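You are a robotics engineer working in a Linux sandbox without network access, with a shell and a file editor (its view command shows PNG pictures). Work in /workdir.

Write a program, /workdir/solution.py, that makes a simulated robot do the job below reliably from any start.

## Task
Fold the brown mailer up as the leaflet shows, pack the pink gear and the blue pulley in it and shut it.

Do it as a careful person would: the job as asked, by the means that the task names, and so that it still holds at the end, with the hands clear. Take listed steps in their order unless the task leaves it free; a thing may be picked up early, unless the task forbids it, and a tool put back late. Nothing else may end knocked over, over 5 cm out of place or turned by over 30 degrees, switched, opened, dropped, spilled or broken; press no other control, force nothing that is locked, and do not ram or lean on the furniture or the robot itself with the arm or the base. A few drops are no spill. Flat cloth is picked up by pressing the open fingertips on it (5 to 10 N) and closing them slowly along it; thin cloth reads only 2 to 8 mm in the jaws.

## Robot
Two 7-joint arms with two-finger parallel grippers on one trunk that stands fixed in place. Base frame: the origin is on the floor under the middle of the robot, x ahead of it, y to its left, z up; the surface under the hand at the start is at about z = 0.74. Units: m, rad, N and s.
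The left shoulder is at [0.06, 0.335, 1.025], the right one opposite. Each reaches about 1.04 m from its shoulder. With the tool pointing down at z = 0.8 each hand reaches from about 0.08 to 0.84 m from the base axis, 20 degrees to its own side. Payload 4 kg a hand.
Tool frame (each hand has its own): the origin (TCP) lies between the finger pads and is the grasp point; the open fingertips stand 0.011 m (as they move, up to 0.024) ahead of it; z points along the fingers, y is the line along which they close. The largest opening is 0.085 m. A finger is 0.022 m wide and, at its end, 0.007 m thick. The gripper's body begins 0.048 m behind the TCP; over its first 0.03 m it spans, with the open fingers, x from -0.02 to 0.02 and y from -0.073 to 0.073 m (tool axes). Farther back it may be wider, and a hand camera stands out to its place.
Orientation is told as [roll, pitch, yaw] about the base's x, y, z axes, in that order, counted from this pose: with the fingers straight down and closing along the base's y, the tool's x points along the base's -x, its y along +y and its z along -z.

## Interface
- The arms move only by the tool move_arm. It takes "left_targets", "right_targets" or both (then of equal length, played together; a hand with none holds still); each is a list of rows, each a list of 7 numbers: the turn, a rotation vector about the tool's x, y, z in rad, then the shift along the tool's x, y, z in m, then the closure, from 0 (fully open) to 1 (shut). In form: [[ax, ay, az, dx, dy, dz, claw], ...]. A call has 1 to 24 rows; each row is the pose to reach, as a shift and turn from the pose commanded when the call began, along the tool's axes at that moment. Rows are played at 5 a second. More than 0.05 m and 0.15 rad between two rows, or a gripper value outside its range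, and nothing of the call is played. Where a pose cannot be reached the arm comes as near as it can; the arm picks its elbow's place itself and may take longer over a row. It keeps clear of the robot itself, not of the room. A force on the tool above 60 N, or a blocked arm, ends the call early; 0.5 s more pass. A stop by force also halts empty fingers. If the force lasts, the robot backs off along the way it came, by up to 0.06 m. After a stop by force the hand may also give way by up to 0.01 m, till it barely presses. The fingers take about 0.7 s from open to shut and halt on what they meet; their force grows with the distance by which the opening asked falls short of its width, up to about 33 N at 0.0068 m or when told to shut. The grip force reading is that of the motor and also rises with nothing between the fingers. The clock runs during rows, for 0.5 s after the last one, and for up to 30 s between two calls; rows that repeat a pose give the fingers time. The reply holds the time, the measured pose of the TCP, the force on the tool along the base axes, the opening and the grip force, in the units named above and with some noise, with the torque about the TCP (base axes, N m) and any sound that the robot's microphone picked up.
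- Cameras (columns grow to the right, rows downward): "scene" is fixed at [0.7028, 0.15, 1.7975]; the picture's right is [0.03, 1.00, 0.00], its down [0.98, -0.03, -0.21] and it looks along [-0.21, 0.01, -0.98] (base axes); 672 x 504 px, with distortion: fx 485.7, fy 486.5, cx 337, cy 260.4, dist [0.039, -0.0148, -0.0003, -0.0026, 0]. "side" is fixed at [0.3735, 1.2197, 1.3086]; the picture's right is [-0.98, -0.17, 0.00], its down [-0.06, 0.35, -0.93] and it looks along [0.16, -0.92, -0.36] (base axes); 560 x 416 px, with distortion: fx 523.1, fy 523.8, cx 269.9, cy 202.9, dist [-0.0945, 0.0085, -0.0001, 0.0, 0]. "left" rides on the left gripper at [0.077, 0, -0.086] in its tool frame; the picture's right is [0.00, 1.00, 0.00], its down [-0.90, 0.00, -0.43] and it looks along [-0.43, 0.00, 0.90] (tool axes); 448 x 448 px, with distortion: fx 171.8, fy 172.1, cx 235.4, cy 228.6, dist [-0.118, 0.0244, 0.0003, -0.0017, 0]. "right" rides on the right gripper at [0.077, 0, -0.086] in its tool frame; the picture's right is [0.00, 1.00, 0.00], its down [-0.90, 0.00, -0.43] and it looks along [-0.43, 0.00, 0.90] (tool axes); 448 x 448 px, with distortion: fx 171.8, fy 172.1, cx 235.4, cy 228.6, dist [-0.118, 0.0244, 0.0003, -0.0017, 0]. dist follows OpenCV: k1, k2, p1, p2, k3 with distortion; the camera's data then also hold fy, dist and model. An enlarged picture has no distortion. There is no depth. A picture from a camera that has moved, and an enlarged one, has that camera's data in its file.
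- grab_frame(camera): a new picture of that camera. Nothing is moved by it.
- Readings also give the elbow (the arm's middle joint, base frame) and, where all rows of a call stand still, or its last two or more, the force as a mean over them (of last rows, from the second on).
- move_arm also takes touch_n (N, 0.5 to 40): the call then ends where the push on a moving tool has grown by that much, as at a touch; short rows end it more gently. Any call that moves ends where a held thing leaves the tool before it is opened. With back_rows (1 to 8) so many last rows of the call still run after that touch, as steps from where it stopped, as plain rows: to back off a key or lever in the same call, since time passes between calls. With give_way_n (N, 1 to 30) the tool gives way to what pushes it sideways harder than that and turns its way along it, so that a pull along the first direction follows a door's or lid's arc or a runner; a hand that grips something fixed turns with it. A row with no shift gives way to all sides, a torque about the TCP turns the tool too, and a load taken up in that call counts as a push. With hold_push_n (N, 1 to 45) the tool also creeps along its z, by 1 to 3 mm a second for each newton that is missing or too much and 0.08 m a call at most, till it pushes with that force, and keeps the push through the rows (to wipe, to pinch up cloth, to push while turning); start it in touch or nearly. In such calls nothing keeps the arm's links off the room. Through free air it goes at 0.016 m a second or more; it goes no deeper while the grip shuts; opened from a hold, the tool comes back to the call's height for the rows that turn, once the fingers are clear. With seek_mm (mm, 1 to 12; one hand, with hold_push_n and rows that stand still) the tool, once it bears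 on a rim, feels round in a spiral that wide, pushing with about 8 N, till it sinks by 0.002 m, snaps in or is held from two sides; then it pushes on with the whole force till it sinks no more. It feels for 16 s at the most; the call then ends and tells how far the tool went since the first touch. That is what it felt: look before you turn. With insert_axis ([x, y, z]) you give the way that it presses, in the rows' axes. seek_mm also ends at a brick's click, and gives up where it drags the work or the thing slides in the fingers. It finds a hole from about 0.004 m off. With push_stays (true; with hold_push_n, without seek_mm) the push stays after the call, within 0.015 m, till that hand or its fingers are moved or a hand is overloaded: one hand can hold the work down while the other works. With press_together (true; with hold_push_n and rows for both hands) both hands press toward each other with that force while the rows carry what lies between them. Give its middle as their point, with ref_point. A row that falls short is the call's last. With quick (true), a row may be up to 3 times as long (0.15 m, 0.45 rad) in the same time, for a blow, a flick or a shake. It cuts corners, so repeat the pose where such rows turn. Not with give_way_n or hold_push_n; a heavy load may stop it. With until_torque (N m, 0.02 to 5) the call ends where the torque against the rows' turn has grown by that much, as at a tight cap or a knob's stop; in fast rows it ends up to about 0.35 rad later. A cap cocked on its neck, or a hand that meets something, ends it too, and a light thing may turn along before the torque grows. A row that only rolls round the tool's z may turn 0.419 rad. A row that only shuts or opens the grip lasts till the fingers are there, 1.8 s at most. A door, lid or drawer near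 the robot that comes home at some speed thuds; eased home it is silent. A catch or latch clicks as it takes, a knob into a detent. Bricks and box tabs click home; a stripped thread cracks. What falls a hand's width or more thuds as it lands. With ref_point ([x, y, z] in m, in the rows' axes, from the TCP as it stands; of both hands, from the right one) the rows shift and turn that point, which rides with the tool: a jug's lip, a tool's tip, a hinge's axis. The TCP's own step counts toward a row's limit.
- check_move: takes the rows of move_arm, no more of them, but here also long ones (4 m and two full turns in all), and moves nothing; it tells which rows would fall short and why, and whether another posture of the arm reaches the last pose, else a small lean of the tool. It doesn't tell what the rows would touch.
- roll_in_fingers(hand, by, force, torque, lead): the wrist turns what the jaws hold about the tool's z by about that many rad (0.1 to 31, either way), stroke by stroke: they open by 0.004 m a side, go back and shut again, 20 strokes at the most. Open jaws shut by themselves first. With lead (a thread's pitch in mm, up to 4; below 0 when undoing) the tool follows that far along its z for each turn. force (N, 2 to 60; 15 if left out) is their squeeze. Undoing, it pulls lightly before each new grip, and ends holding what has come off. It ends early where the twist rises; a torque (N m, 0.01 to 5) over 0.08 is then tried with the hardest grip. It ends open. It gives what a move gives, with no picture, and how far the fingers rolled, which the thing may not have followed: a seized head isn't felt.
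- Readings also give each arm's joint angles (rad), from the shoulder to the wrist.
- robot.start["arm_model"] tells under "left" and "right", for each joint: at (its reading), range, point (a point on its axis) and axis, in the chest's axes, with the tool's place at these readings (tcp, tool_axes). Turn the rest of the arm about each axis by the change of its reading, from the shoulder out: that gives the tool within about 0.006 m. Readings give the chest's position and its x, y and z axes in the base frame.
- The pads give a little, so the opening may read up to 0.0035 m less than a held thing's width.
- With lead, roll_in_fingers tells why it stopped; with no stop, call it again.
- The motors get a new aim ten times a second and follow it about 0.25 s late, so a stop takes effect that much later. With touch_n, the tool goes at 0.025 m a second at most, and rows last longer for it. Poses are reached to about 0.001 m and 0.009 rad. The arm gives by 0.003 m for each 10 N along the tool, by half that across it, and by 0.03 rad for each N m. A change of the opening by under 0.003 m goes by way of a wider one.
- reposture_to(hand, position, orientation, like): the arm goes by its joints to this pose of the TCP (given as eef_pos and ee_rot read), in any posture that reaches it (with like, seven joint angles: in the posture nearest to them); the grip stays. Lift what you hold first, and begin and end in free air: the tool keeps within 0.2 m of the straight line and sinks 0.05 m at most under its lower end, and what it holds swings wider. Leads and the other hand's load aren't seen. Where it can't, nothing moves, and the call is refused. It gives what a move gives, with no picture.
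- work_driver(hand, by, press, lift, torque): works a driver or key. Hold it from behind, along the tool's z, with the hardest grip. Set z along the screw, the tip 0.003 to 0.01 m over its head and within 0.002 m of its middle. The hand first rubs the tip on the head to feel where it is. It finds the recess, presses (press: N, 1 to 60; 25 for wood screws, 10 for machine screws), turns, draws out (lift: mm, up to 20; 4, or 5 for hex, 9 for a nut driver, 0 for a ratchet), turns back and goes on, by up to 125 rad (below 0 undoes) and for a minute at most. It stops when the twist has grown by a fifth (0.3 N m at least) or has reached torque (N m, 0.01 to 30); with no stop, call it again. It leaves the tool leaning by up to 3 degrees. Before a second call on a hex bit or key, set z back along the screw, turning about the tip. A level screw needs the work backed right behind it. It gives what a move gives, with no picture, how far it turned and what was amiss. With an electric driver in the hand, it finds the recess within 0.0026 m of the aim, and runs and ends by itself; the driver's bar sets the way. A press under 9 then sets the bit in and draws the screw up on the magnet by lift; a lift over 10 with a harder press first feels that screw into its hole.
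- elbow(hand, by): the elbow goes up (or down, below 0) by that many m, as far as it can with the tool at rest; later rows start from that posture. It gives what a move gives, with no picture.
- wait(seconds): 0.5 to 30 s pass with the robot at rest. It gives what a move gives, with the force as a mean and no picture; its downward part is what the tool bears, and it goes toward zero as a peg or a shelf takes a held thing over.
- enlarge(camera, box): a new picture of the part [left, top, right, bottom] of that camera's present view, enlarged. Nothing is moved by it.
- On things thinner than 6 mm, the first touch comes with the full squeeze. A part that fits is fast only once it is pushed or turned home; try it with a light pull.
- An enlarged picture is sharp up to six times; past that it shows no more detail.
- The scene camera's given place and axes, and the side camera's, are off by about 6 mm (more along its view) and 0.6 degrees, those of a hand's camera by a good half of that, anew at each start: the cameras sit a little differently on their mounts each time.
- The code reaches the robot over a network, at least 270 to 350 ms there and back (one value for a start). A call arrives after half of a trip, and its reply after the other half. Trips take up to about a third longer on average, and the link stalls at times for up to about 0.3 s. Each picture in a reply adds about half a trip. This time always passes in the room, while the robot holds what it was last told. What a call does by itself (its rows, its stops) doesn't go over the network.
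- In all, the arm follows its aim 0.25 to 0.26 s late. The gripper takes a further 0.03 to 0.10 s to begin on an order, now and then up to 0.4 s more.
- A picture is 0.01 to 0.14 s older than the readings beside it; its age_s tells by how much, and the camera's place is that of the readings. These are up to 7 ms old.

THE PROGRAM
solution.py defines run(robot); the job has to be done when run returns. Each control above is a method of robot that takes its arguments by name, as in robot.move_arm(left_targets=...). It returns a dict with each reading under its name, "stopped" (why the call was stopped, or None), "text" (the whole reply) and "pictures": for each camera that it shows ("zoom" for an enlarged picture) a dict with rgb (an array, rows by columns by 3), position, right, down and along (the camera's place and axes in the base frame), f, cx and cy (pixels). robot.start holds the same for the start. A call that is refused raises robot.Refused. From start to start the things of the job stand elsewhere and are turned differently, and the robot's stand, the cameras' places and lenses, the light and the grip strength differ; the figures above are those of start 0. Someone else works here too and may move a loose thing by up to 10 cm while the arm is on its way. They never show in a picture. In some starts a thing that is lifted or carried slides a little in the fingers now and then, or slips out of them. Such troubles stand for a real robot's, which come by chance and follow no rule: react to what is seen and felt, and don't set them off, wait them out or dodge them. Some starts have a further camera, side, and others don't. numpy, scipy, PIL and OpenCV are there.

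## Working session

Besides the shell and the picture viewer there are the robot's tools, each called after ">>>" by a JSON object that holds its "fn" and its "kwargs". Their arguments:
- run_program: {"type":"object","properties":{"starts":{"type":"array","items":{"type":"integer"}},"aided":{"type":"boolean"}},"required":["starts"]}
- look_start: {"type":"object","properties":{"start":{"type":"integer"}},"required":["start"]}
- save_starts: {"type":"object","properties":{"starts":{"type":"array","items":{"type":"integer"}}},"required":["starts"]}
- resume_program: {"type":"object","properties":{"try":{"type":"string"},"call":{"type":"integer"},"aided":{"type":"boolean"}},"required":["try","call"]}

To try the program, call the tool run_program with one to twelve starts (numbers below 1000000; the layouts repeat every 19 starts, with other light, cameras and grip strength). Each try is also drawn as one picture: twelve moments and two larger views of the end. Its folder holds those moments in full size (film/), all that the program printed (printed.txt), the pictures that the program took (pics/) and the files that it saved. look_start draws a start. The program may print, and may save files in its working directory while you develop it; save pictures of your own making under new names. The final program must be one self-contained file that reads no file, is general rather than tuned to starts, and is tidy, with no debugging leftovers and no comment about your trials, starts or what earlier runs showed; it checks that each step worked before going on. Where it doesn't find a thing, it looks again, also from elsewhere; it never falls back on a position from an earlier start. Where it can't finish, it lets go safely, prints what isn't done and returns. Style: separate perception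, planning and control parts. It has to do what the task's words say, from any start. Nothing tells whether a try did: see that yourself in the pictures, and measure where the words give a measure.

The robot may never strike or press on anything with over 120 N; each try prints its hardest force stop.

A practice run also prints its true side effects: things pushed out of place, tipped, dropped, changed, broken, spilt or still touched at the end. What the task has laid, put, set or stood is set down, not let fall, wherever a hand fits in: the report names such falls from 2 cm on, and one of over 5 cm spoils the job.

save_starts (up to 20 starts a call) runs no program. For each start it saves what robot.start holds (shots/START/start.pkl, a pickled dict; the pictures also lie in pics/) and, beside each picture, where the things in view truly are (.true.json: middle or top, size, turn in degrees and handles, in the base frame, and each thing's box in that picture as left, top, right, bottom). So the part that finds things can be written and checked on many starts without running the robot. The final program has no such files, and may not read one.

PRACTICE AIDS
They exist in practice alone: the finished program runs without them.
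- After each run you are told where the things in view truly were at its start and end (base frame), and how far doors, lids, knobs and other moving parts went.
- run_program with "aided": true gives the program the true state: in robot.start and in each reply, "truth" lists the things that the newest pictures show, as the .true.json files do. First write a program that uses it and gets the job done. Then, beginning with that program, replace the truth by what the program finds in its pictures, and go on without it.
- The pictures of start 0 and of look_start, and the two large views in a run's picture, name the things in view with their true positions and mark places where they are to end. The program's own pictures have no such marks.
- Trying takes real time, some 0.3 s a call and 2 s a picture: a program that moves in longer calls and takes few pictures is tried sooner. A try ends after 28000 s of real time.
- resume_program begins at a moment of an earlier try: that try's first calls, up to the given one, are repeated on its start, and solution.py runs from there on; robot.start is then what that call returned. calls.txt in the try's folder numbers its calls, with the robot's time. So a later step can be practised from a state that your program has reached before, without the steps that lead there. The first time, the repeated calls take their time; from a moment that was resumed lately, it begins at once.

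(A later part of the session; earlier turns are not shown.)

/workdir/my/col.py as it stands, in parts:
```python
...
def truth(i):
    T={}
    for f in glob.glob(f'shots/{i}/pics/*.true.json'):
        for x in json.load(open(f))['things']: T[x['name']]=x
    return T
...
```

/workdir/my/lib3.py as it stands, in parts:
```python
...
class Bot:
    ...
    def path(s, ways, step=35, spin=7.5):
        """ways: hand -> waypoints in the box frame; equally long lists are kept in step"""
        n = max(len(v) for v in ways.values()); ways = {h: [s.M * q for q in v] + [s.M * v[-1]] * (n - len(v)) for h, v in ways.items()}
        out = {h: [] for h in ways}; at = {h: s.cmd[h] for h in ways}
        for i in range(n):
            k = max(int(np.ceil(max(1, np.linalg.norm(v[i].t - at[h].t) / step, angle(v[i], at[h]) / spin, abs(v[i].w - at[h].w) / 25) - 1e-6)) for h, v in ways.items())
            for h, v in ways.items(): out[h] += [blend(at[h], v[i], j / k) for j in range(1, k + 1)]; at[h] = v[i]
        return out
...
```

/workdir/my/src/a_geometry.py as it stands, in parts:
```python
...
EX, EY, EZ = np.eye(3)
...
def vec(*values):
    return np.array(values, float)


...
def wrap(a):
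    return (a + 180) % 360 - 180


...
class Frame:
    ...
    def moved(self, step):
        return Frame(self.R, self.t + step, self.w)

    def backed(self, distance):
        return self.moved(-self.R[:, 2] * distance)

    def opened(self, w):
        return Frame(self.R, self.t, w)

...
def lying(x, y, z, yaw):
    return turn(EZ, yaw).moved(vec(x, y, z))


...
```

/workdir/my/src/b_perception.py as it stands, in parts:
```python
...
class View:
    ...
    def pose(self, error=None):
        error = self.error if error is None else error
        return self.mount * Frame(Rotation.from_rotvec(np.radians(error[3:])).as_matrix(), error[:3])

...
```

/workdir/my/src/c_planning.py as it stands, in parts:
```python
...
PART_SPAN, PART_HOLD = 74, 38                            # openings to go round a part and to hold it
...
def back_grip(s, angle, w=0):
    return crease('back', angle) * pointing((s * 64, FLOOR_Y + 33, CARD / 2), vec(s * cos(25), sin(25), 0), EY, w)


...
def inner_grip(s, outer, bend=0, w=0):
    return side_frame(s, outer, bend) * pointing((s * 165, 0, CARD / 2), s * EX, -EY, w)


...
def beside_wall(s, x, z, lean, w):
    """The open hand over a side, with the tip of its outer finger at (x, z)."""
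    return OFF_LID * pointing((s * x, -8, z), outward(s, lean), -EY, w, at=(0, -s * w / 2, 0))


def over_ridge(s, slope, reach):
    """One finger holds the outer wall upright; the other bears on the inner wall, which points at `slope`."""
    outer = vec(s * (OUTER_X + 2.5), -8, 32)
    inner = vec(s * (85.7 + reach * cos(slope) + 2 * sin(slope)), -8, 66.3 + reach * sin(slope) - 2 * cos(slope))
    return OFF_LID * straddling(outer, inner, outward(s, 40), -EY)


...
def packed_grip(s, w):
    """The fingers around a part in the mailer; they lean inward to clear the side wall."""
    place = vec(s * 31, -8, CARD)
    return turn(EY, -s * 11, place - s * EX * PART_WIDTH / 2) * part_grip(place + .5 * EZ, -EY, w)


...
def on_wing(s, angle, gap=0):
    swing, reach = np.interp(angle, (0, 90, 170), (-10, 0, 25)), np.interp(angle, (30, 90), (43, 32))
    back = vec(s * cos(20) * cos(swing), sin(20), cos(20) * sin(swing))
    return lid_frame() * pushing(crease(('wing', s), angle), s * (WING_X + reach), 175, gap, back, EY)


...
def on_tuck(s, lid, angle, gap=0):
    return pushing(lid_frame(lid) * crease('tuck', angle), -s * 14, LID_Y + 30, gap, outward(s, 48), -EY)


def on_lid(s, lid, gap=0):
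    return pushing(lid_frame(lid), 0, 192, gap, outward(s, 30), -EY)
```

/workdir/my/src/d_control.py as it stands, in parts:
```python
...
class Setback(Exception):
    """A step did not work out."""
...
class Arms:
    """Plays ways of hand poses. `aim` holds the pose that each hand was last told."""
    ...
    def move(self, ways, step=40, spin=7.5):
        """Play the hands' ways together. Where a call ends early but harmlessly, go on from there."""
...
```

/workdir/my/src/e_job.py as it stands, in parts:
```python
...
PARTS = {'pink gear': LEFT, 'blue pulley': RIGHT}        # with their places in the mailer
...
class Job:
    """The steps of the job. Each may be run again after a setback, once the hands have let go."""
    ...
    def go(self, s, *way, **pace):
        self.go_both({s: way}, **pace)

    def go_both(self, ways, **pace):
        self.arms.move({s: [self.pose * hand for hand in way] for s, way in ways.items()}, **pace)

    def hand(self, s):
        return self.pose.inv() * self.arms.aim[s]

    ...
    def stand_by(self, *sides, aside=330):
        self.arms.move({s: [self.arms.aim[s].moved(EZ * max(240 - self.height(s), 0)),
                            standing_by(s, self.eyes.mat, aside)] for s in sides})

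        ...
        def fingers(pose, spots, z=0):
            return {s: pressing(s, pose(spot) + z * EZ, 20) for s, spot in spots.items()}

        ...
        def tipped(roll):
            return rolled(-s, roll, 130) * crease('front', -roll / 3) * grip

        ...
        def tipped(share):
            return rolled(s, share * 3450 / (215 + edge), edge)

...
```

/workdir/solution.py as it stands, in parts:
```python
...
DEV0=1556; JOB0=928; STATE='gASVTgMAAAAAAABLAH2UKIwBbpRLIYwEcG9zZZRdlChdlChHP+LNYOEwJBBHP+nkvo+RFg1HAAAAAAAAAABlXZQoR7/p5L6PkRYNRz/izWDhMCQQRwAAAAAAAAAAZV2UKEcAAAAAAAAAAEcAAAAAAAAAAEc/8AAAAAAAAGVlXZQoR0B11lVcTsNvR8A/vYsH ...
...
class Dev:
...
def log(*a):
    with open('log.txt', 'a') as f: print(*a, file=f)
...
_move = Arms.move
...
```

```bash
cd /workdir/my && cat > inj.py <<'E'

# ---------------- fault injection (development only) ----------------
def reopen(job, s, w):
    a = job.arms.aim[s]; _move(job.arms, {s: [a.opened(w)] * 4 + [a] * 4})
def holder(job, *whats): return next(s for s, w in job.grips.items() if w in whats)
def setback(job): raise Setback('INJECTED')
def drop(job): reopen(job, holder(job, *PARTS), 62)
def drop_at(x):
    def f(job):
        s = holder(job, *PARTS); g = packed_grip(PARTS[job.grips[s]], PART_HOLD)
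        _move(job.arms, {s: [job.pose * g.moved(vec(s * 150 - g.t[0], -15 - g.t[1], 85)), job.pose * g.moved(vec(s * x - g.t[0], -12 - g.t[1], 85))]}, 25); drop(job)
    return f
def slide_(job): reopen(job, next(iter(job.grips)), 7)
def shift_(dx, dy, a):
    def f(job): job.pose = lying(*(job.pose.t + (dx, dy, 0)), job.pose.yaw + a)
    return f
def part_(dx, dy):
    def f(job):
        seek = job.seek
        def once(name):
            job.seek = seek; job.places[name] = seek(name) + (dx, dy, 0); return job.places[name]
        job.seek = once
    return f
PLAN = []
_move2 = Arms.move
def move2(self, ways, *a, **k):
    _move2(self, ways, *a, **k)
    lines = [SRC[f.lineno - 1] for f in traceback.extract_stack() if f.name in Job.__dict__ and f.lineno < DEV0]
    for e in PLAN:
        if any(e[0] in l for l in lines):
            e[1] -= 1
            if e[1] == 0: log('!! INJECT', e[0][:50], getattr(e[2], '__qualname__', '').split('.')[0]); e[2](Dev.job)
Arms.move = move2
_run = run
def run(robot):
    c = next((t['centre'] for t in robot.start.get('truth', []) if t['name'] == 'brown mailer'), None)
    k = 'only' if 'only' in SCEN else min(LAYOUTS, key=lambda i: np.hypot(LAYOUTS[i][0] - c[0], LAYOUTS[i][1] - c[1]) + abs(wrap(LAYOUTS[i][2] - next(t['yaw'] for t in robot.start['truth'] if t['name'] == 'brown mailer'))) / 500)
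    PLAN.extend(map(list, SCEN.get(k, []))); _run(robot)
E
cat > mkinj.py <<'E'
# mkinj.py scenfile [build args]
import sys,subprocess; sys.path.insert(0,'/workdir/my')
from col import truth
L={i:(*truth(i)['brown mailer']['centre'][:2],truth(i)['brown mailer']['yaw']) for i in range(19)}
parts=[open('/workdir/my/src/'+n).read().strip('\n') for n in('a_geometry.py','b_perception.py','c_planning.py','d_control.py','e_job.py')]
src='\n\n\n'.join(parts).split('\n')
t=open('/workdir/my/inj.py').read()+f'\nLAYOUTS={L!r}\nSRC={src!r}\n'+open(sys.argv[1]).read()
open('/workdir/my/_extra.py','w').write(t)
print(subprocess.run(['python3','/workdir/my/build.py','extra=/workdir/my/_extra.py','tries=4',*sys.argv[2:]],capture_output=True,text=True))
ns={}; exec(open('/workdir/solution.py').read(),ns)
for k,v in ns['SCEN'].items():
    for e in v:
        n=sum(e[0] in l for l in src)
        if n!=1: print('match',k,e[0],n)
E
cat > scen1.py <<'E'
TIPB='[tipped(r) for r in (6, 12, 16)]'; TIPS='tipped(1.17) * grip'; WING='self.go(s, *past_the_wing'; PARK='hand.moved((goal - hand.t)'
STAND='self.stand_by(-s, aside=540)'; SURVEY='moved(vec(*shift))'
SCEN = {
 0: [(TIPB,1,slide_), (WING,1,drop), ('self.go(s, on_wing(s, 140)',1,setback)],
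 1: [(SURVEY,1,part_(70,-60)), (TIPS,1,slide_), (WING,1,drop_at(120)), ('self.go(s, on_wing(s, 140)',2,setback)],
 2: [(STAND,1,shift_(60,70,0)), (TIPS,2,slide_), (WING,2,drop_at(84)), ('self.go(-s, *[on_tuck(-s, lid, a) for a',1,setback)],
 3: [('self.arms.move({s: [fingers(way[-1]',1,shift_(-70,60,10)), ('self.go(s, beside_wall(s, 215, 50, 62, 72))',1,setback), (WING,1,drop_at(50)), ('self.go(-s, on_lid(-s, 67), step=6)',1,setback)],
 4: [(PARK,1,drop), ('self.go(s, over_ridge(s, 150, 44)',1,setback), ('self.go(s, free.moved(EZ * 110',1,part_(-60,70)), ('self.go_both({-s: [on_tuck(-s, a, 120)',1,setback)],
 6: [(TIPB,1,slide_), ('self.go(s, beside_wall(s, 91, 26, 0, 36)',2,setback), (WING,1,drop_at(10)), ('self.go_both({s: [self.hand(s).opened(0)] * 2',1,setback)],
 7: [('self.go(-s, back_grip(-s, 75)',1,setback), (TIPS,1,slide_), (WING,2,drop_at(105)), ('self.go(s, self.hand(s).backed(40).moved(EZ * 40)',1,setback)],
 10: [(TIPB,1,slide_), ('self.go(s, *[inner_grip(s, a, 4 * (a < 80))',2,setback), (WING,1,drop_at(140)), ('self.go(-s, on_tuck(-s, lid, 0, 20).backed(70))',1,setback)],
}
E
python3 mkinj.py scen1.py save=0
```

```text
Traceback (most recent call last):
  File "/workdir/my/mkinj.py", line 4, in <module>
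    L={i:(*truth(i)['brown mailer']['centre'][:2],truth(i)['brown mailer']['yaw']) for i in range(19)}
           ~~~~~~~~^^^^^^^^^^^^^^^^
KeyError: 'brown mailer'
```

```bash
cd /workdir && cat my/col.py | head -12; python3 my/mkinj.py my/scen1.py save=0
```

```text
import json,glob,pickle,numpy as np,cv2
def truth(i):
    T={}
    for f in glob.glob(f'shots/{i}/pics/*.true.json'):
        for x in json.load(open(f))['things']: T[x['name']]=x
    return T
def proj(c,P):
    d=P-c['position']; z=d@c['along']; x=d@c['right']/z; y=d@c['down']/z; k=c.get('dist',np.zeros(5)); r=x*x+y*y; g=1+k[0]*r+k[1]*r*r
    return np.stack([c['cx']+c['f']*x*g,c['cy']+c['f']*y*g],-1)
if __name__=='__main__':
  for i in range(19):
    S=pickle.load(open(f'shots/{i}/start.pkl','rb')); T=truth(i); m=T['brown mailer']; a=np.radians(m['yaw']); R=np.array([[np.cos(a),-np.sin(a),0],[np.sin(a),np.cos(a),0],[0,0,1]])
CompletedProcess(args=['python3', '/workdir/my/build.py', 'extra=/workdir/my/_extra.py', 'tries=4', 'save=0'], returncode=0, stdout='', stderr='')
```

>>> {"fn": "run_program", "kwargs": {"starts": [0,1,2,3,4,6,7,10], "aided": true}}

```text
start 0: the program ran to its end; ended at 793 s after 399 calls; force stops 0; side effects: none; picture: runs/074_start0/film.png
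truly, at the start (base frame, m): brown mailer middle [0.48, -0.02, 0.741], turned -23.0 degrees; pink gear middle [0.491, 0.316, 0.748], turned -117.0 degrees; brown mailer inside top [0.482, -0.017, 0.743], turned -23.0 degrees; blue pulley middle [0.46, -0.273, 0.748], turned -47.0 degrees; brown mailer right front ear middle [0.548, -0.136, 0.741], turned to -0.0 degrees (shut 90.0, open 0.0); brown mailer front wall middle [0.448, -0.096, 0.741], turned to 0.0 degrees (shut 90.0, open 0.0); brown mailer left lid wing middle [0.452, 0.168, 0.741], turned to 0.0 degrees (shut 90.0, open 0.0); brown mailer left back ear middle [0.412, 0.096, 0.741], turned to 0.0 degrees (shut 90.0, open 0.0); brown mailer right outer wall middle [0.59, -0.067, 0.741], turned to -0.0 degrees (shut 90.0, open 0.0); brown mailer right wall top middle [0.621, -0.08, 0.741], turned to -0.0 degrees (shut 90.0, open 0.0); brown mailer lid middle [0.543, 0.129, 0.741], turned to -0.0 degrees (shut 90.0, open 0.0); brown mailer right inner wall middle [0.651, -0.093, 0.741], turned to -0.0 degrees (shut 90.0, open 0.0); brown mailer back wall middle [0.512, 0.055, 0.741], turned to -0.0 degrees (shut 90.0, open 0.0); refill coil middle [0.58, -0.405, 0.761], turned -90.0 degrees; brown mailer tuck flap middle [0.573, 0.2, 0.741], turned to -0.0 degrees (shut 90.0, open 0.0); humidity meter middle [0.43, -0.39, 0.748], turned -90.0 degrees
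truly, at the end (base frame, m): brown mailer middle [0.422, 0.082, 0.741], turned -159.0 degrees; pink gear middle [0.467, 0.085, 0.751], turned 106.0 degrees; brown mailer inside top [0.424, 0.079, 0.743], turned -159.0 degrees; blue pulley middle [0.396, 0.076, 0.751], turned -62.0 degrees; humidity meter middle [0.43, -0.39, 0.748], turned -90.0 degrees; cooling fan middle [0.395, 0.415, 0.75], turned -100.0 degrees; heat sink middle [0.47, 0.385, 0.746], turned -85.0 degrees; desiccant pod middle [0.42, -0.48, 0.768], turned -90.0 degrees; heat sink middle [0.47, 0.445, 0.746], turned -98.0 degrees; heat sink middle [0.53, 0.385, 0.746], turned -93.0 degrees; heat sink middle [0.53, 0.445, 0.746], turned -76.0 degrees; refill coil middle [0.58, -0.405, 0.761], turned -90.0 degrees; brown mailer front wall middle [0.404, 0.131, 0.772], turned to 89.0 degrees (shut 90.0, open 0.0); brown mailer left lid wing middle [0.502, 0.076, 0.853], turned to 103.4 degrees (shut 90.0, open 0.0); brown mailer left wall top middle [0.502, 0.113, 0.803], turned to 86.4 degrees (shut 90.0, open 0.0); brown mailer tuck flap middle [0.444, 0.027, 0.929], turned to 0.1 degrees (shut 90.0, open 0.0)
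truly, parts that move: brown mailer right front ear turns from 90 (shut) to 0 (open) degrees: -0 at the start, -33.7 to 143.7 on the way, 89.4 at the end; brown mailer front wall turns from 90 (shut) to 0 (open) degrees: 0 at the start, 0 to 150.1 on the way, 89 at the end; brown mailer left lid wing turns from 90 (shut) to 0 (open) degrees: 0 at the start, 0 to 172 on the way, 103.4 at the end; brown mailer left back ear turns from 90 (shut) to 0 (open) degrees: 0 at the start, 0 to 147.4 on the way, 89.4 at the end; brown mailer right outer wall turns from 90 (shut) to 0 (open) degrees: -0 at the start, -3.8 to 90.4 on the way, 89.5 at the end; brown mailer right wall top turns from 90 (shut) to 0 (open) degrees: -0 at the start, -0.5 to 92.6 on the way, 88.3 at the end; brown mailer lid turns from 90 (shut) to 0 (open) degrees: -0 at the start, -5 to 7.3 on the way, 0 at the end; brown mailer right inner wall turns from 90 (shut) to 0 (open) degrees: -0 at the start, -0.9 to 109.2 on the way, 91 at the end
Setback while trying to stand the front and back walls up: the fingers missed the back wall.
Setback while trying to shut the lid: INJECTED.
Setback while trying to shut the lid: the fingers missed the wing.
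Setback while trying to shut the lid: an arm cannot follow its way.
Setback while letting go: an arm cannot follow its way.
Setback while letting go: an arm cannot follow its way.
Setback while trying to shut the lid: an arm cannot follow its way.
Setback while letting go: an arm cannot follow its way.
FAILED shut the lid

start 1: the program ran to its end; ended at 740 s after 450 calls; force stops 0; side effects: order gear was dropped, not set down; pink gear was let fall 9 cm into its place; picture: runs/074_start1/film.png
truly, at the start (base frame, m): brown mailer middle [0.442, -0.028, 0.741], turned -79.0 degrees; pink gear middle [0.668, 0.164, 0.748], turned -8.0 degrees; brown mailer inside top [0.446, -0.027, 0.743], turned -79.0 degrees; blue pulley middle [0.696, -0.239, 0.748], turned 82.0 degrees; brown mailer left back ear middle [0.5, 0.094, 0.741], turned to 0.0 degrees (shut 90.0, open 0.0); brown mailer left lid wing middle [0.581, 0.102, 0.741], turned to 0.0 degrees (shut 90.0, open 0.0); brown mailer left wall top middle [0.412, 0.122, 0.741], turned to -0.0 degrees (shut 90.0, open 0.0); brown mailer left inner wall middle [0.405, 0.154, 0.741], turned to -0.0 degrees (shut 90.0, open 0.0); brown mailer left outer wall middle [0.418, 0.089, 0.741], turned to -0.0 degrees (shut 90.0, open 0.0); brown mailer back wall middle [0.522, -0.011, 0.741], turned to -0.0 degrees (shut 90.0, open 0.0); brown mailer lid middle [0.601, 0.005, 0.741], turned to -0.0 degrees (shut 90.0, open 0.0); heat sink middle [0.48, 0.335, 0.746], turned -93.0 degrees; brown mailer right inner wall middle [0.479, -0.21, 0.741], turned to -0.0 degrees (shut 90.0, open 0.0); brown mailer right wall top middle [0.472, -0.177, 0.741], turned to -0.0 degrees (shut 90.0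, open 0.0); brown mailer left front ear middle [0.342, 0.062, 0.741], turned to -0.0 degrees (shut 90.0, open 0.0); heat sink middle [0.42, 0.335, 0.746], turned -85.0 degrees
truly, at the end (base frame, m): brown mailer middle [0.472, -0.036, 0.741], turned -90.0 degrees; pink gear middle [0.457, 0.085, 0.748], turned -11.0 degrees; brown mailer inside top [0.476, -0.036, 0.743], turned -90.0 degrees; blue pulley middle [0.696, -0.239, 0.748], turned 82.0 degrees; heat sink middle [0.42, 0.335, 0.746], turned -85.0 degrees; cooling fan middle [0.345, 0.365, 0.75], turned -100.0 degrees; heat sink middle [0.48, 0.335, 0.746], turned -93.0 degrees; heat sink middle [0.42, 0.395, 0.746], turned -98.0 degrees; humidity meter middle [0.38, -0.44, 0.748], turned -90.0 degrees; heat sink middle [0.48, 0.395, 0.746], turned -76.0 degrees; brown mailer right lid wing middle [0.532, -0.135, 0.852], turned to 0.1 degrees (shut 90.0, open 0.0); refill coil middle [0.53, -0.455, 0.761], turned -90.0 degrees; desiccant pod middle [0.37, -0.53, 0.768], turned -90.0 degrees; wireless module middle [0.545, 0.395, 0.746], turned -83.0 degrees; brown mailer right wall top middle [0.472, -0.121, 0.803], turned to 86.2 degrees (shut 90.0, open 0.0); brown mailer left lid wing middle [0.532, 0.064, 0.852], turned to 1.0 degrees (shut 90.0, open 0.0)
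truly, parts that move: brown mailer left back ear turns from 90 (shut) to 0 (open) degrees: 0 at the start, -0.4 to 154.3 on the way, 89.4 at the end; brown mailer left lid wing turns from 90 (shut) to 0 (open) degrees: 0 at the start, 0 to 1.4 on the way, 1 at the end; brown mailer left wall top turns from 90 (shut) to 0 (open) degrees: -0 at the start, -0.1 to 98.7 on the way, 87.2 at the end; brown mailer left inner wall turns from 90 (shut) to 0 (open) degrees: -0 at the start, -1 to 108.7 on the way, 92.1 at the end; brown mailer left outer wall turns from 90 (shut) to 0 (open) degrees: -0 at the start, -3.2 to 90.6 on the way, 89.5 at the end; brown mailer back wall turns from 90 (shut) to 0 (open) degrees: -0 at the start, -1.2 to 130.1 on the way, 85.4 at the end; brown mailer lid turns from 90 (shut) to 0 (open) degrees: -0 at the start, -0.1 to 0.7 on the way, 0.3 at the end; brown mailer right inner wall turns from 90 (shut) to 0 (open) degrees: -0 at the start, -0 to 109.2 on the way, 93.1 at the end
Setback while trying to fold the first side: the fingers missed the side wall.
Setback while trying to pack the pink gear: the pink gear is not between the fingers.
Setback while trying to pack the pink gear: the pink gear does not stay in place.
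Setback while trying to pack the pink gear: the pink gear does not stay in place.
Setback while trying to pack the pink gear: the pink gear does not stay in place.
FAILED pack the pink gear

start 2: the program ran to its end; ended at 743 s after 422 calls; force stops 0; side effects: none; picture: runs/074_start2/film.png
truly, at the start (base frame, m): brown mailer middle [0.406, 0.007, 0.741], turned -94.0 degrees; pink gear middle [0.58, 0.185, 0.748], turned -122.0 degrees; brown mailer inside top [0.41, 0.006, 0.743], turned -94.0 degrees; blue pulley middle [0.69, -0.21, 0.748], turned 51.0 degrees; brown mailer right inner wall middle [0.393, -0.179, 0.741], turned to -0.0 degrees (shut 90.0, open 0.0); brown mailer right wall top middle [0.395, -0.146, 0.741], turned to -0.0 degrees (shut 90.0, open 0.0); brown mailer right back ear middle [0.479, -0.106, 0.741], turned to 0.0 degrees (shut 90.0, open 0.0); brown mailer right outer wall middle [0.398, -0.112, 0.741], turned to -0.0 degrees (shut 90.0, open 0.0); brown mailer right lid wing middle [0.561, -0.104, 0.741], turned to 0.0 degrees (shut 90.0, open 0.0); refill coil middle [0.53, -0.455, 0.761], turned -90.0 degrees; brown mailer left inner wall middle [0.419, 0.192, 0.741], turned to -0.0 degrees (shut 90.0, open 0.0); brown mailer left wall top middle [0.417, 0.159, 0.741], turned to -0.0 degrees (shut 90.0, open 0.0); brown mailer left back ear middle [0.494, 0.108, 0.741], turned to 0.0 degrees (shut 90.0, open 0.0); humidity meter middle [0.38, -0.44, 0.748], turned -90.0 degrees; heat sink middle [0.48, 0.335, 0.746], turned -93.0 degrees; brown mailer left outer wall middle [0.414, 0.125, 0.741], turned to -0.0 degrees (shut 90.0, open 0.0)
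truly, at the end (base frame, m): brown mailer middle [0.464, -0.056, 0.741], turned -90.0 degrees; pink gear middle [0.486, -0.013, 0.751], turned -146.0 degrees; brown mailer inside top [0.468, -0.056, 0.743], turned -90.0 degrees; blue pulley middle [0.475, -0.085, 0.751], turned -8.0 degrees; heat sink middle [0.42, 0.335, 0.746], turned -85.0 degrees; cooling fan middle [0.345, 0.365, 0.75], turned -100.0 degrees; heat sink middle [0.48, 0.335, 0.746], turned -93.0 degrees; humidity meter middle [0.38, -0.44, 0.748], turned -90.0 degrees; heat sink middle [0.42, 0.395, 0.746], turned -98.0 degrees; heat sink middle [0.48, 0.395, 0.746], turned -76.0 degrees; brown mailer right wall top middle [0.463, -0.141, 0.803], turned to 85.1 degrees (shut 90.0, open 0.0); refill coil middle [0.53, -0.455, 0.761], turned -90.0 degrees; desiccant pod middle [0.37, -0.53, 0.768], turned -90.0 degrees; wireless module middle [0.545, 0.395, 0.746], turned -83.0 degrees; brown mailer right front ear middle [0.431, -0.141, 0.773], turned to 89.4 degrees (shut 90.0, open 0.0); brown mailer right outer wall middle [0.463, -0.144, 0.772], turned to 89.6 degrees (shut 90.0, open 0.0)
truly, parts that move: brown mailer right inner wall turns from 90 (shut) to 0 (open) degrees: -0 at the start, -0.3 to 108.3 on the way, 94.2 at the end; brown mailer right wall top turns from 90 (shut) to 0 (open) degrees: -0 at the start, -0.2 to 98.6 on the way, 85.1 at the end; brown mailer right back ear turns from 90 (shut) to 0 (open) degrees: 0 at the start, 0 to 151.1 on the way, 89.5 at the end; brown mailer right outer wall turns from 90 (shut) to 0 (open) degrees: -0 at the start, -3.1 to 90.4 on the way, 89.6 at the end; brown mailer right lid wing turns from 90 (shut) to 0 (open) degrees: 0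 at the start, -0.7 to 172 on the way, 97.3 at the end; brown mailer left inner wall turns from 90 (shut) to 0 (open) degrees: -0 at the start, -0.6 to 108.9 on the way, 94 at the end; brown mailer left wall top turns from 90 (shut) to 0 (open) degrees: -0 at the start, -0.1 to 97.4 on the way, 85.3 at the end; brown mailer left back ear turns from 90 (shut) to 0 (open) degrees: 0 at the start, -1 to 151.7 on the way, 89.5 at the end
Setback while trying to pack the blue pulley: the blue pulley is not between the fingers.
Setback while trying to shut the lid: INJECTED.
finished

start 3: the program ran to its end; ended at 716 s after 400 calls; force stops 0; side effects: order gear was dropped, not set down; pink gear was let fall 9 cm into its place; picture: runs/074_start3/film.png
truly, at the start (base frame, m): brown mailer middle [0.488, -0.082, 0.741], turned -58.0 degrees; pink gear middle [0.369, 0.232, 0.748], turned 98.0 degrees; brown mailer inside top [0.491, -0.08, 0.743], turned -58.0 degrees; blue pulley middle [0.483, -0.364, 0.748], turned 163.0 degrees; brown mailer left lid wing middle [0.572, 0.088, 0.741], turned to 0.0 degrees (shut 90.0, open 0.0); brown mailer left back ear middle [0.499, 0.052, 0.741], turned to 0.0 degrees (shut 90.0, open 0.0); heat sink middle [0.48, 0.285, 0.746], turned -93.0 degrees; brown mailer right front ear middle [0.477, -0.216, 0.741], turned to -0.0 degrees (shut 90.0, open 0.0); brown mailer left inner wall middle [0.389, 0.075, 0.741], turned to -0.0 degrees (shut 90.0, open 0.0); brown mailer left wall top middle [0.406, 0.047, 0.741], turned to -0.0 degrees (shut 90.0, open 0.0); heat sink middle [0.42, 0.285, 0.746], turned -85.0 degrees; brown mailer left outer wall middle [0.424, 0.018, 0.741], turned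 to -0.0 degrees (shut 90.0, open 0.0); brown mailer lid middle [0.625, 0.004, 0.741], turned to -0.0 degrees (shut 90.0, open 0.0); brown mailer right wall top middle [0.57, -0.212, 0.741], turned to -0.0 degrees (shut 90.0, open 0.0); brown mailer right inner wall middle [0.587, -0.239, 0.741], turned to -0.0 degrees (shut 90.0, open 0.0); wireless module middle [0.545, 0.345, 0.746], turned -83.0 degrees
truly, at the end (base frame, m): brown mailer middle [0.455, -0.054, 0.741], turned -89.0 degrees; pink gear middle [0.429, -0.007, 0.751], turned 6.0 degrees; brown mailer inside top [0.459, -0.054, 0.743], turned -89.0 degrees; blue pulley middle [0.472, -0.083, 0.751], turned -160.0 degrees; heat sink middle [0.42, 0.285, 0.746], turned -85.0 degrees; cooling fan middle [0.345, 0.315, 0.75], turned -100.0 degrees; heat sink middle [0.42, 0.345, 0.746], turned -98.0 degrees; heat sink middle [0.48, 0.285, 0.746], turned -93.0 degrees; heat sink middle [0.48, 0.345, 0.746], turned -76.0 degrees; humidity meter middle [0.38, -0.49, 0.748], turned -90.0 degrees; wireless module middle [0.545, 0.345, 0.746], turned -83.0 degrees; refill coil middle [0.53, -0.505, 0.761], turned -90.0 degrees; brown mailer right wall top middle [0.457, -0.14, 0.803], turned to 89.6 degrees (shut 90.0, open 0.0); desiccant pod middle [0.37, -0.58, 0.768], turned -90.0 degrees; brown mailer right front ear middle [0.424, -0.14, 0.773], turned to 89.4 degrees (shut 90.0, open 0.0); brown mailer right lid wing middle [0.454, -0.131, 0.787], turned to 90.0 degrees (shut 90.0, open 0.0)
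truly, parts that move: brown mailer left lid wing turns from 90 (shut) to 0 (open) degrees: 0 at the start, -0.2 to 172 on the way, 110.9 at the end; brown mailer left back ear turns from 90 (shut) to 0 (open) degrees: 0 at the start, 0 to 152 on the way, 89.5 at the end; brown mailer right front ear turns from 90 (shut) to 0 (open) degrees: -0 at the start, -34.2 to 143.6 on the way, 89.4 at the end; brown mailer left inner wall turns from 90 (shut) to 0 (open) degrees: -0 at the start, -0.6 to 109.4 on the way, 96.8 at the end; brown mailer left wall top turns from 90 (shut) to 0 (open) degrees: -0 at the start, -0.1 to 98.2 on the way, 82.5 at the end; brown mailer left outer wall turns from 90 (shut) to 0 (open) degrees: -0 at the start, -3.3 to 90.6 on the way, 89.6 at the end; brown mailer lid turns from 90 (shut) to 0 (open) degrees: -0 at the start, -0.1 to 81.8 on the way, 81.6 at the end; brown mailer right wall top turns from 90 (shut) to 0 (open) degrees: -0 at the start, -0 to 97.3 on the way, 89.6 at the end
Setback while trying to fold the first side: INJECTED.
Setback while trying to pack the pink gear: the pink gear is not between the fingers.
Setback while trying to shut the lid: INJECTED.
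Setback while trying to shut the lid: the lid does not stay shut.
finished

start 4: the program ran to its end; ended at 987 s after 516 calls; force stops 0; side effects: none; picture: runs/074_start4/film.png
truly, at the start (base frame, m): brown mailer middle [0.432, 0.0, 0.741], turned -79.0 degrees; pink gear middle [0.36, 0.316, 0.748], turned 160.0 degrees; brown mailer inside top [0.436, 0.001, 0.743], turned -79.0 degrees; blue pulley middle [0.333, -0.246, 0.748], turned 138.0 degrees; brown mailer right wall top middle [0.461, -0.15, 0.741], turned to -0.0 degrees (shut 90.0, open 0.0); brown mailer right outer wall middle [0.454, -0.117, 0.741], turned to -0.0 degrees (shut 90.0, open 0.0); brown mailer right inner wall middle [0.467, -0.182, 0.741], turned to -0.0 degrees (shut 90.0, open 0.0); brown mailer right front ear middle [0.373, -0.121, 0.741], turned to -0.0 degrees (shut 90.0, open 0.0); brown mailer right back ear middle [0.531, -0.09, 0.741], turned to 0.0 degrees (shut 90.0, open 0.0); brown mailer left inner wall middle [0.396, 0.183, 0.741], turned to -0.0 degrees (shut 90.0, open 0.0); brown mailer left wall top middle [0.403, 0.15, 0.741], turned to -0.0 degrees (shut 90.0, open 0.0); brown mailer left back ear middle [0.49, 0.121, 0.741], turned to 0.0 degrees (shut 90.0, open 0.0); brown mailer front wall middle [0.351, -0.015, 0.741], turned to 0.0 degrees (shut 90.0, open 0.0); brown mailer left outer wall middle [0.409, 0.117, 0.741], turned to -0.0 degrees (shut 90.0, open 0.0); brown mailer left lid wing middle [0.572, 0.128, 0.741], turned to 0.0 degrees (shut 90.0, open 0.0); heat sink middle [0.48, 0.435, 0.746], turned -93.0 degrees
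truly, at the end (base frame, m): brown mailer middle [0.541, -0.214, 0.741], turned -39.0 degrees; pink gear middle [0.514, -0.161, 0.751], turned 173.0 degrees; brown mailer inside top [0.544, -0.211, 0.743], turned -39.0 degrees; blue pulley middle [0.482, -0.199, 0.751], turned 4.0 degrees; brown mailer tuck flap middle [0.512, -0.25, 0.862], turned to 66.3 degrees (shut 90.0, open 0.0); brown mailer left lid wing middle [0.484, -0.169, 0.822], turned to 101.9 degrees (shut 90.0, open 0.0); brown mailer lid middle [0.55, -0.203, 0.837], turned to 44.3 degrees (shut 90.0, open 0.0); brown mailer left wall top middle [0.475, -0.161, 0.803], turned to 86.7 degrees (shut 90.0, open 0.0); brown mailer front wall middle [0.507, -0.257, 0.771], turned to 83.1 degrees (shut 90.0, open 0.0); humidity meter middle [0.38, -0.34, 0.748], turned -90.0 degrees; brown mailer left front ear middle [0.455, -0.186, 0.773], turned to 89.4 degrees (shut 90.0, open 0.0); heat sink middle [0.42, 0.435, 0.746], turned -85.0 degrees; brown mailer right lid wing middle [0.597, -0.26, 0.822], turned to 103.5 degrees (shut 90.0, open 0.0); desiccant pod middle [0.37, -0.43, 0.768], turned -90.0 degrees; brown mailer left inner wall middle [0.478, -0.163, 0.773], turned to 92.6 degrees (shut 90.0, open 0.0); cooling fan middle [0.345, 0.465, 0.75], turned -100.0 degrees
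truly, parts that move: brown mailer right wall top turns from 90 (shut) to 0 (open) degrees: -0 at the start, -0.3 to 97.4 on the way, 85.1 at the end; brown mailer right outer wall turns from 90 (shut) to 0 (open) degrees: -0 at the start, -3.2 to 90.4 on the way, 89.6 at the end; brown mailer right inner wall turns from 90 (shut) to 0 (open) degrees: -0 at the start, -0.4 to 107.2 on the way, 94.2 at the end; brown mailer right front ear turns from 90 (shut) to 0 (open) degrees: -0 at the start, -32.9 to 142.2 on the way, 89.4 at the end; brown mailer right back ear turns from 90 (shut) to 0 (open) degrees: 0 at the start, -1.1 to 154.3 on the way, 89.5 at the end; brown mailer left inner wall turns from 90 (shut) to 0 (open) degrees: -0 at the start, -0 to 108.2 on the way, 92.6 at the end; brown mailer left wall top turns from 90 (shut) to 0 (open) degrees: -0 at the start, -0.2 to 98.4 on the way, 86.7 at the end; brown mailer left back ear turns from 90 (shut) to 0 (open) degrees: 0 at the start, 0 to 147.8 on the way, 89.5 at the end
Setback while trying to fold the first side: INJECTED.
Setback while trying to pack the blue pulley: an arm cannot follow its way.
Setback while trying to shut the lid: INJECTED.
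Setback while trying to shut the lid: the lid does not stay shut.
Setback while trying to shut the lid: the lid does not stay shut.
Setback while trying to shut the lid: the mailer does not look as expected.
FAILED shut the lid

start 6: the program ran to its end; ended at 802 s after 428 calls; force stops 0; side effects: order gear was dropped, not set down; pink gear was let fall 9 cm into its place; picture: runs/074_start6/film.png
truly, at the start (base frame, m): brown mailer middle [0.519, 0.026, 0.741], turned -161.0 degrees; pink gear middle [0.439, 0.256, 0.748], turned -23.0 degrees; brown mailer inside top [0.52, 0.022, 0.743], turned -161.0 degrees; blue pulley middle [0.599, -0.291, 0.748], turned 149.0 degrees; brown mailer front wall middle [0.492, 0.103, 0.741], turned to 0.0 degrees (shut 90.0, open 0.0); brown mailer left front ear middle [0.595, 0.137, 0.741], turned to -0.0 degrees (shut 90.0, open 0.0); brown mailer right lid wing middle [0.477, -0.16, 0.741], turned to 0.0 degrees (shut 90.0, open 0.0); brown mailer tuck flap middle [0.595, -0.201, 0.741], turned to -0.0 degrees (shut 90.0, open 0.0); brown mailer lid middle [0.571, -0.128, 0.741], turned to -0.0 degrees (shut 90.0, open 0.0); brown mailer right front ear middle [0.391, 0.068, 0.741], turned to -0.0 degrees (shut 90.0, open 0.0); heat sink middle [0.48, 0.385, 0.746], turned -93.0 degrees; brown mailer right back ear middle [0.443, -0.085, 0.741], turned to 0.0 degrees (shut 90.0, open 0.0); brown mailer left outer wall middle [0.631, 0.064, 0.741], turned to -0.0 degrees (shut 90.0, open 0.0); refill coil middle [0.53, -0.405, 0.761], turned -90.0 degrees; heat sink middle [0.42, 0.385, 0.746], turned -85.0 degrees; brown mailer left wall top middle [0.663, 0.075, 0.741], turned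 to -0.0 degrees (shut 90.0, open 0.0)
truly, at the end (base frame, m): brown mailer middle [0.463, 0.06, 0.741], turned -94.0 degrees; pink gear middle [0.469, 0.063, 0.751], turned -23.0 degrees; brown mailer inside top [0.467, 0.06, 0.743], turned -94.0 degrees; blue pulley middle [0.483, 0.017, 0.751], turned -113.0 degrees; heat sink middle [0.42, 0.385, 0.746], turned -85.0 degrees; humidity meter middle [0.38, -0.39, 0.748], turned -90.0 degrees; cooling fan middle [0.345, 0.415, 0.75], turned -100.0 degrees; heat sink middle [0.48, 0.385, 0.746], turned -93.0 degrees; heat sink middle [0.42, 0.445, 0.746], turned -98.0 degrees; desiccant pod middle [0.37, -0.48, 0.768], turned -90.0 degrees; brown mailer left wall top middle [0.469, 0.145, 0.803], turned to 88.0 degrees (shut 90.0, open 0.0); refill coil middle [0.53, -0.405, 0.761], turned -90.0 degrees; heat sink middle [0.48, 0.445, 0.746], turned -76.0 degrees; brown mailer left front ear middle [0.436, 0.147, 0.773], turned to 89.4 degrees (shut 90.0, open 0.0); brown mailer left outer wall middle [0.469, 0.148, 0.772], turned to 89.5 degrees (shut 90.0, open 0.0); brown mailer left lid wing middle [0.469, 0.137, 0.778], turned to 89.0 degrees (shut 90.0, open 0.0)
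truly, parts that move: brown mailer front wall turns from 90 (shut) to 0 (open) degrees: 0 at the start, 0 to 149.1 on the way, 83.2 at the end; brown mailer left front ear turns from 90 (shut) to 0 (open) degrees: -0 at the start, -28.7 to 146.2 on the way, 89.4 at the end; brown mailer right lid wing turns from 90 (shut) to 0 (open) degrees: 0 at the start, 0 to 172 on the way, 103.3 at the end; brown mailer tuck flap turns from 90 (shut) to 0 (open) degrees: -0 at the start, -0 to 109.2 on the way, 88 at the end; brown mailer lid turns from 90 (shut) to 0 (open) degrees: -0 at the start, -0.1 to 91.4 on the way, 91.4 at the end; brown mailer right front ear turns from 90 (shut) to 0 (open) degrees: -0 at the start, -28.7 to 142.3 on the way, 89.4 at the end; brown mailer right back ear turns from 90 (shut) to 0 (open) degrees: 0 at the start, 0 to 144.5 on the way, 89.5 at the end; brown mailer left outer wall turns from 90 (shut) to 0 (open) degrees: -0 at the start, -2.8 to 90.3 on the way, 89.5 at the end
Setback while trying to stand the front and back walls up: the fingers missed the back wall.
Setback while trying to fold the second side: INJECTED.
Setback while trying to pack the pink gear: the pink gear is not between the fingers.
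Setback while trying to shut the lid: INJECTED.
finished

start 7: the program ran to its end; ended at 444 s after 227 calls; force stops 0; side effects: none; picture: runs/074_start7/film.png
truly, at the start (base frame, m): brown mailer middle [0.617, 0.019, 0.741], turned -146.0 degrees; pink gear middle [0.475, 0.304, 0.748], turned 144.0 degrees; brown mailer inside top [0.619, 0.015, 0.743], turned -146.0 degrees; blue pulley middle [0.519, -0.222, 0.748], turned 173.0 degrees; brown mailer front wall middle [0.571, 0.086, 0.741], turned to 0.0 degrees (shut 90.0, open 0.0); brown mailer right inner wall middle [0.463, -0.086, 0.741], turned to -0.0 degrees (shut 90.0, open 0.0); brown mailer right wall top middle [0.491, -0.067, 0.741], turned to -0.0 degrees (shut 90.0, open 0.0); brown mailer left front ear middle [0.661, 0.145, 0.741], turned to -0.0 degrees (shut 90.0, open 0.0); brown mailer right front ear middle [0.483, 0.025, 0.741], turned to -0.0 degrees (shut 90.0, open 0.0); heat sink middle [0.53, 0.385, 0.746], turned -93.0 degrees; heat sink middle [0.47, 0.385, 0.746], turned -85.0 degrees; brown mailer right outer wall middle [0.519, -0.048, 0.741], turned to -0.0 degrees (shut 90.0, open 0.0); brown mailer right back ear middle [0.573, -0.108, 0.741], turned to 0.0 degrees (shut 90.0, open 0.0); cooling fan middle [0.395, 0.415, 0.75], turned -100.0 degrees; brown mailer right lid wing middle [0.626, -0.172, 0.741], turned to 0.0 degrees (shut 90.0, open 0.0); heat sink middle [0.53, 0.445, 0.746], turned -76.0 degrees
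truly, at the end (base frame, m): brown mailer middle [0.474, 0.012, 0.741], turned -90.0 degrees; pink gear middle [0.475, 0.304, 0.748], turned 144.0 degrees; brown mailer inside top [0.478, 0.012, 0.743], turned -90.0 degrees; blue pulley middle [0.679, -0.244, 0.748], turned -143.0 degrees; humidity meter middle [0.43, -0.39, 0.748], turned -90.0 degrees; cooling fan middle [0.395, 0.415, 0.75], turned -100.0 degrees; heat sink middle [0.47, 0.385, 0.746], turned -85.0 degrees; desiccant pod middle [0.42, -0.48, 0.768], turned -90.0 degrees; heat sink middle [0.47, 0.445, 0.746], turned -98.0 degrees; heat sink middle [0.53, 0.385, 0.746], turned -93.0 degrees; brown mailer left inner wall middle [0.474, 0.198, 0.742], turned to 0.0 degrees (shut 90.0, open 0.0); brown mailer right inner wall middle [0.473, -0.173, 0.744], turned to 1.1 degrees (shut 90.0, open 0.0); heat sink middle [0.53, 0.445, 0.746], turned -76.0 degrees; refill coil middle [0.58, -0.405, 0.761], turned -90.0 degrees; brown mailer left front ear middle [0.416, 0.119, 0.77], turned to -15.8 degrees (shut 90.0, open 0.0); brown mailer left wall top middle [0.474, 0.165, 0.742], turned to 0.1 degrees (shut 90.0, open 0.0)
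truly, parts that move: brown mailer front wall turns from 90 (shut) to 0 (open) degrees: 0 at the start, 0 to 150.4 on the way, 87.8 at the end; brown mailer right inner wall turns from 90 (shut) to 0 (open) degrees: -0 at the start, -0 to 3.4 on the way, 1.1 at the end; brown mailer right wall top turns from 90 (shut) to 0 (open) degrees: -0 at the start, -0 to 4.2 on the way, 1.1 at the end; brown mailer left front ear turns from 90 (shut) to 0 (open) degrees: -0 at the start, -35.1 to -0 on the way, -15.8 at the end; brown mailer right front ear turns from 90 (shut) to 0 (open) degrees: -0 at the start, -35.1 to 0.2 on the way, -15.8 at the end; brown mailer right outer wall turns from 90 (shut) to 0 (open) degrees: -0 at the start, -0 to 8.7 on the way, 0.7 at the end; brown mailer right back ear turns from 90 (shut) to 0 (open) degrees: 0 at the start, 0 to 2.2 on the way, 1.1 at the end; brown mailer right lid wing turns from 90 (shut) to 0 (open) degrees: 0 at the start, 0 to 1.3 on the way, 1.1 at the end
Setback while trying to stand the front and back walls up: INJECTED.
Setback while trying to stand the front and back walls up: the fingers missed the back wall.
Setback while trying to stand the front and back walls up: the fingers missed the back wall.
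Setback while trying to stand the front and back walls up: the fingers missed the back wall.
FAILED stand the front and back walls up

start 10: the program ran to its end; ended at 876 s after 486 calls; force stops 0; side effects: none; picture: runs/074_start10/film.png
truly, at the start (base frame, m): brown mailer middle [0.697, 0.01, 0.741], turned 126.0 degrees; pink gear middle [0.671, 0.27, 0.748], turned -151.0 degrees; brown mailer inside top [0.694, 0.008, 0.743], turned 126.0 degrees; blue pulley middle [0.664, -0.3, 0.748], turned -176.0 degrees; brown mailer tuck flap middle [0.503, -0.13, 0.741], turned to -0.0 degrees (shut 90.0, open 0.0); brown mailer left lid wing middle [0.623, -0.165, 0.741], turned to 0.0 degrees (shut 90.0, open 0.0); brown mailer lid middle [0.565, -0.085, 0.741], turned to -0.0 degrees (shut 90.0, open 0.0); humidity meter middle [0.63, -0.39, 0.748], turned -90.0 degrees; brown mailer right lid wing middle [0.507, -0.005, 0.741], turned to 0.0 degrees (shut 90.0, open 0.0); brown mailer left back ear middle [0.695, -0.124, 0.741], turned to 0.0 degrees (shut 90.0, open 0.0); desiccant pod middle [0.62, -0.48, 0.768], turned -90.0 degrees; brown mailer back wall middle [0.63, -0.038, 0.741], turned to -0.0 degrees (shut 90.0, open 0.0); brown mailer right back ear middle [0.569, 0.05, 0.741], turned to 0.0 degrees (shut 90.0, open 0.0); fan bracket middle [0.605, 0.605, 0.745], turned -87.0 degrees; refill coil middle [0.78, -0.405, 0.761], turned -90.0 degrees; brown mailer left outer wall middle [0.767, -0.086, 0.741], turned to -0.0 degrees (shut 90.0, open 0.0)
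truly, at the end (base frame, m): brown mailer middle [0.706, 0.063, 0.741], turned -61.0 degrees; pink gear middle [0.696, 0.113, 0.751], turned -34.0 degrees; brown mailer inside top [0.709, 0.065, 0.743], turned -61.0 degrees; blue pulley middle [0.725, 0.047, 0.751], turned -63.0 degrees; cooling fan middle [0.595, 0.415, 0.75], turned -100.0 degrees; humidity meter middle [0.63, -0.39, 0.748], turned -90.0 degrees; desiccant pod middle [0.62, -0.48, 0.768], turned -90.0 degrees; heat sink middle [0.67, 0.385, 0.746], turned -85.0 degrees; heat sink middle [0.67, 0.445, 0.746], turned -98.0 degrees; brown mailer left wall top middle [0.664, 0.137, 0.803], turned to 83.5 degrees (shut 90.0, open 0.0); brown mailer left lid wing middle [0.704, 0.146, 0.854], turned to 99.7 degrees (shut 90.0, open 0.0); brown mailer left front ear middle [0.637, 0.121, 0.772], turned to 89.4 degrees (shut 90.0, open 0.0); brown mailer left outer wall middle [0.662, 0.14, 0.772], turned to 89.5 degrees (shut 90.0, open 0.0); brown mailer left inner wall middle [0.666, 0.134, 0.774], turned to 95.8 degrees (shut 90.0, open 0.0); filament clip middle [0.63, -0.545, 0.746], turned -80.0 degrees; brown mailer left back ear middle [0.691, 0.152, 0.772], turned to 89.4 degrees (shut 90.0, open 0.0)
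truly, parts that move: brown mailer tuck flap turns from 90 (shut) to 0 (open) degrees: -0 at the start, -0 to 0.1 on the way, 0 at the end; brown mailer left lid wing turns from 90 (shut) to 0 (open) degrees: 0 at the start, -0.2 to 172 on the way, 99.7 at the end; brown mailer lid turns from 90 (shut) to 0 (open) degrees: -0 at the start, -1 to 3.4 on the way, -0.8 at the end; brown mailer right lid wing turns from 90 (shut) to 0 (open) degrees: 0 at the start, 0 to 172 on the way, 103.6 at the end; brown mailer left back ear turns from 90 (shut) to 0 (open) degrees: 0 at the start, -0.5 to 143.7 on the way, 89.4 at the end; brown mailer back wall turns from 90 (shut) to 0 (open) degrees: -0 at the start, -0.1 to 129.9 on the way, 85.6 at the end; brown mailer right back ear turns from 90 (shut) to 0 (open) degrees: 0 at the start, 0 to 150.5 on the way, 89.4 at the end; brown mailer left outer wall turns from 90 (shut) to 0 (open) degrees: -0 at the start, -4.6 to 90.4 on the way, 89.5 at the end
Setback while trying to stand the front and back walls up: the fingers missed the back wall.
Setback while trying to fold the second side: INJECTED.
Setback while trying to pack the pink gear: the pink gear is not between the fingers.
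Setback while trying to shut the lid: INJECTED.
Setback while trying to shut the lid: the wing slipped out of the fingers.
Setback while trying to shut the lid: the fingers missed the wing.
Setback while trying to shut the lid: an arm cannot follow its way.
Setback while letting go: an arm cannot follow its way.
FAILED shut the lid
```

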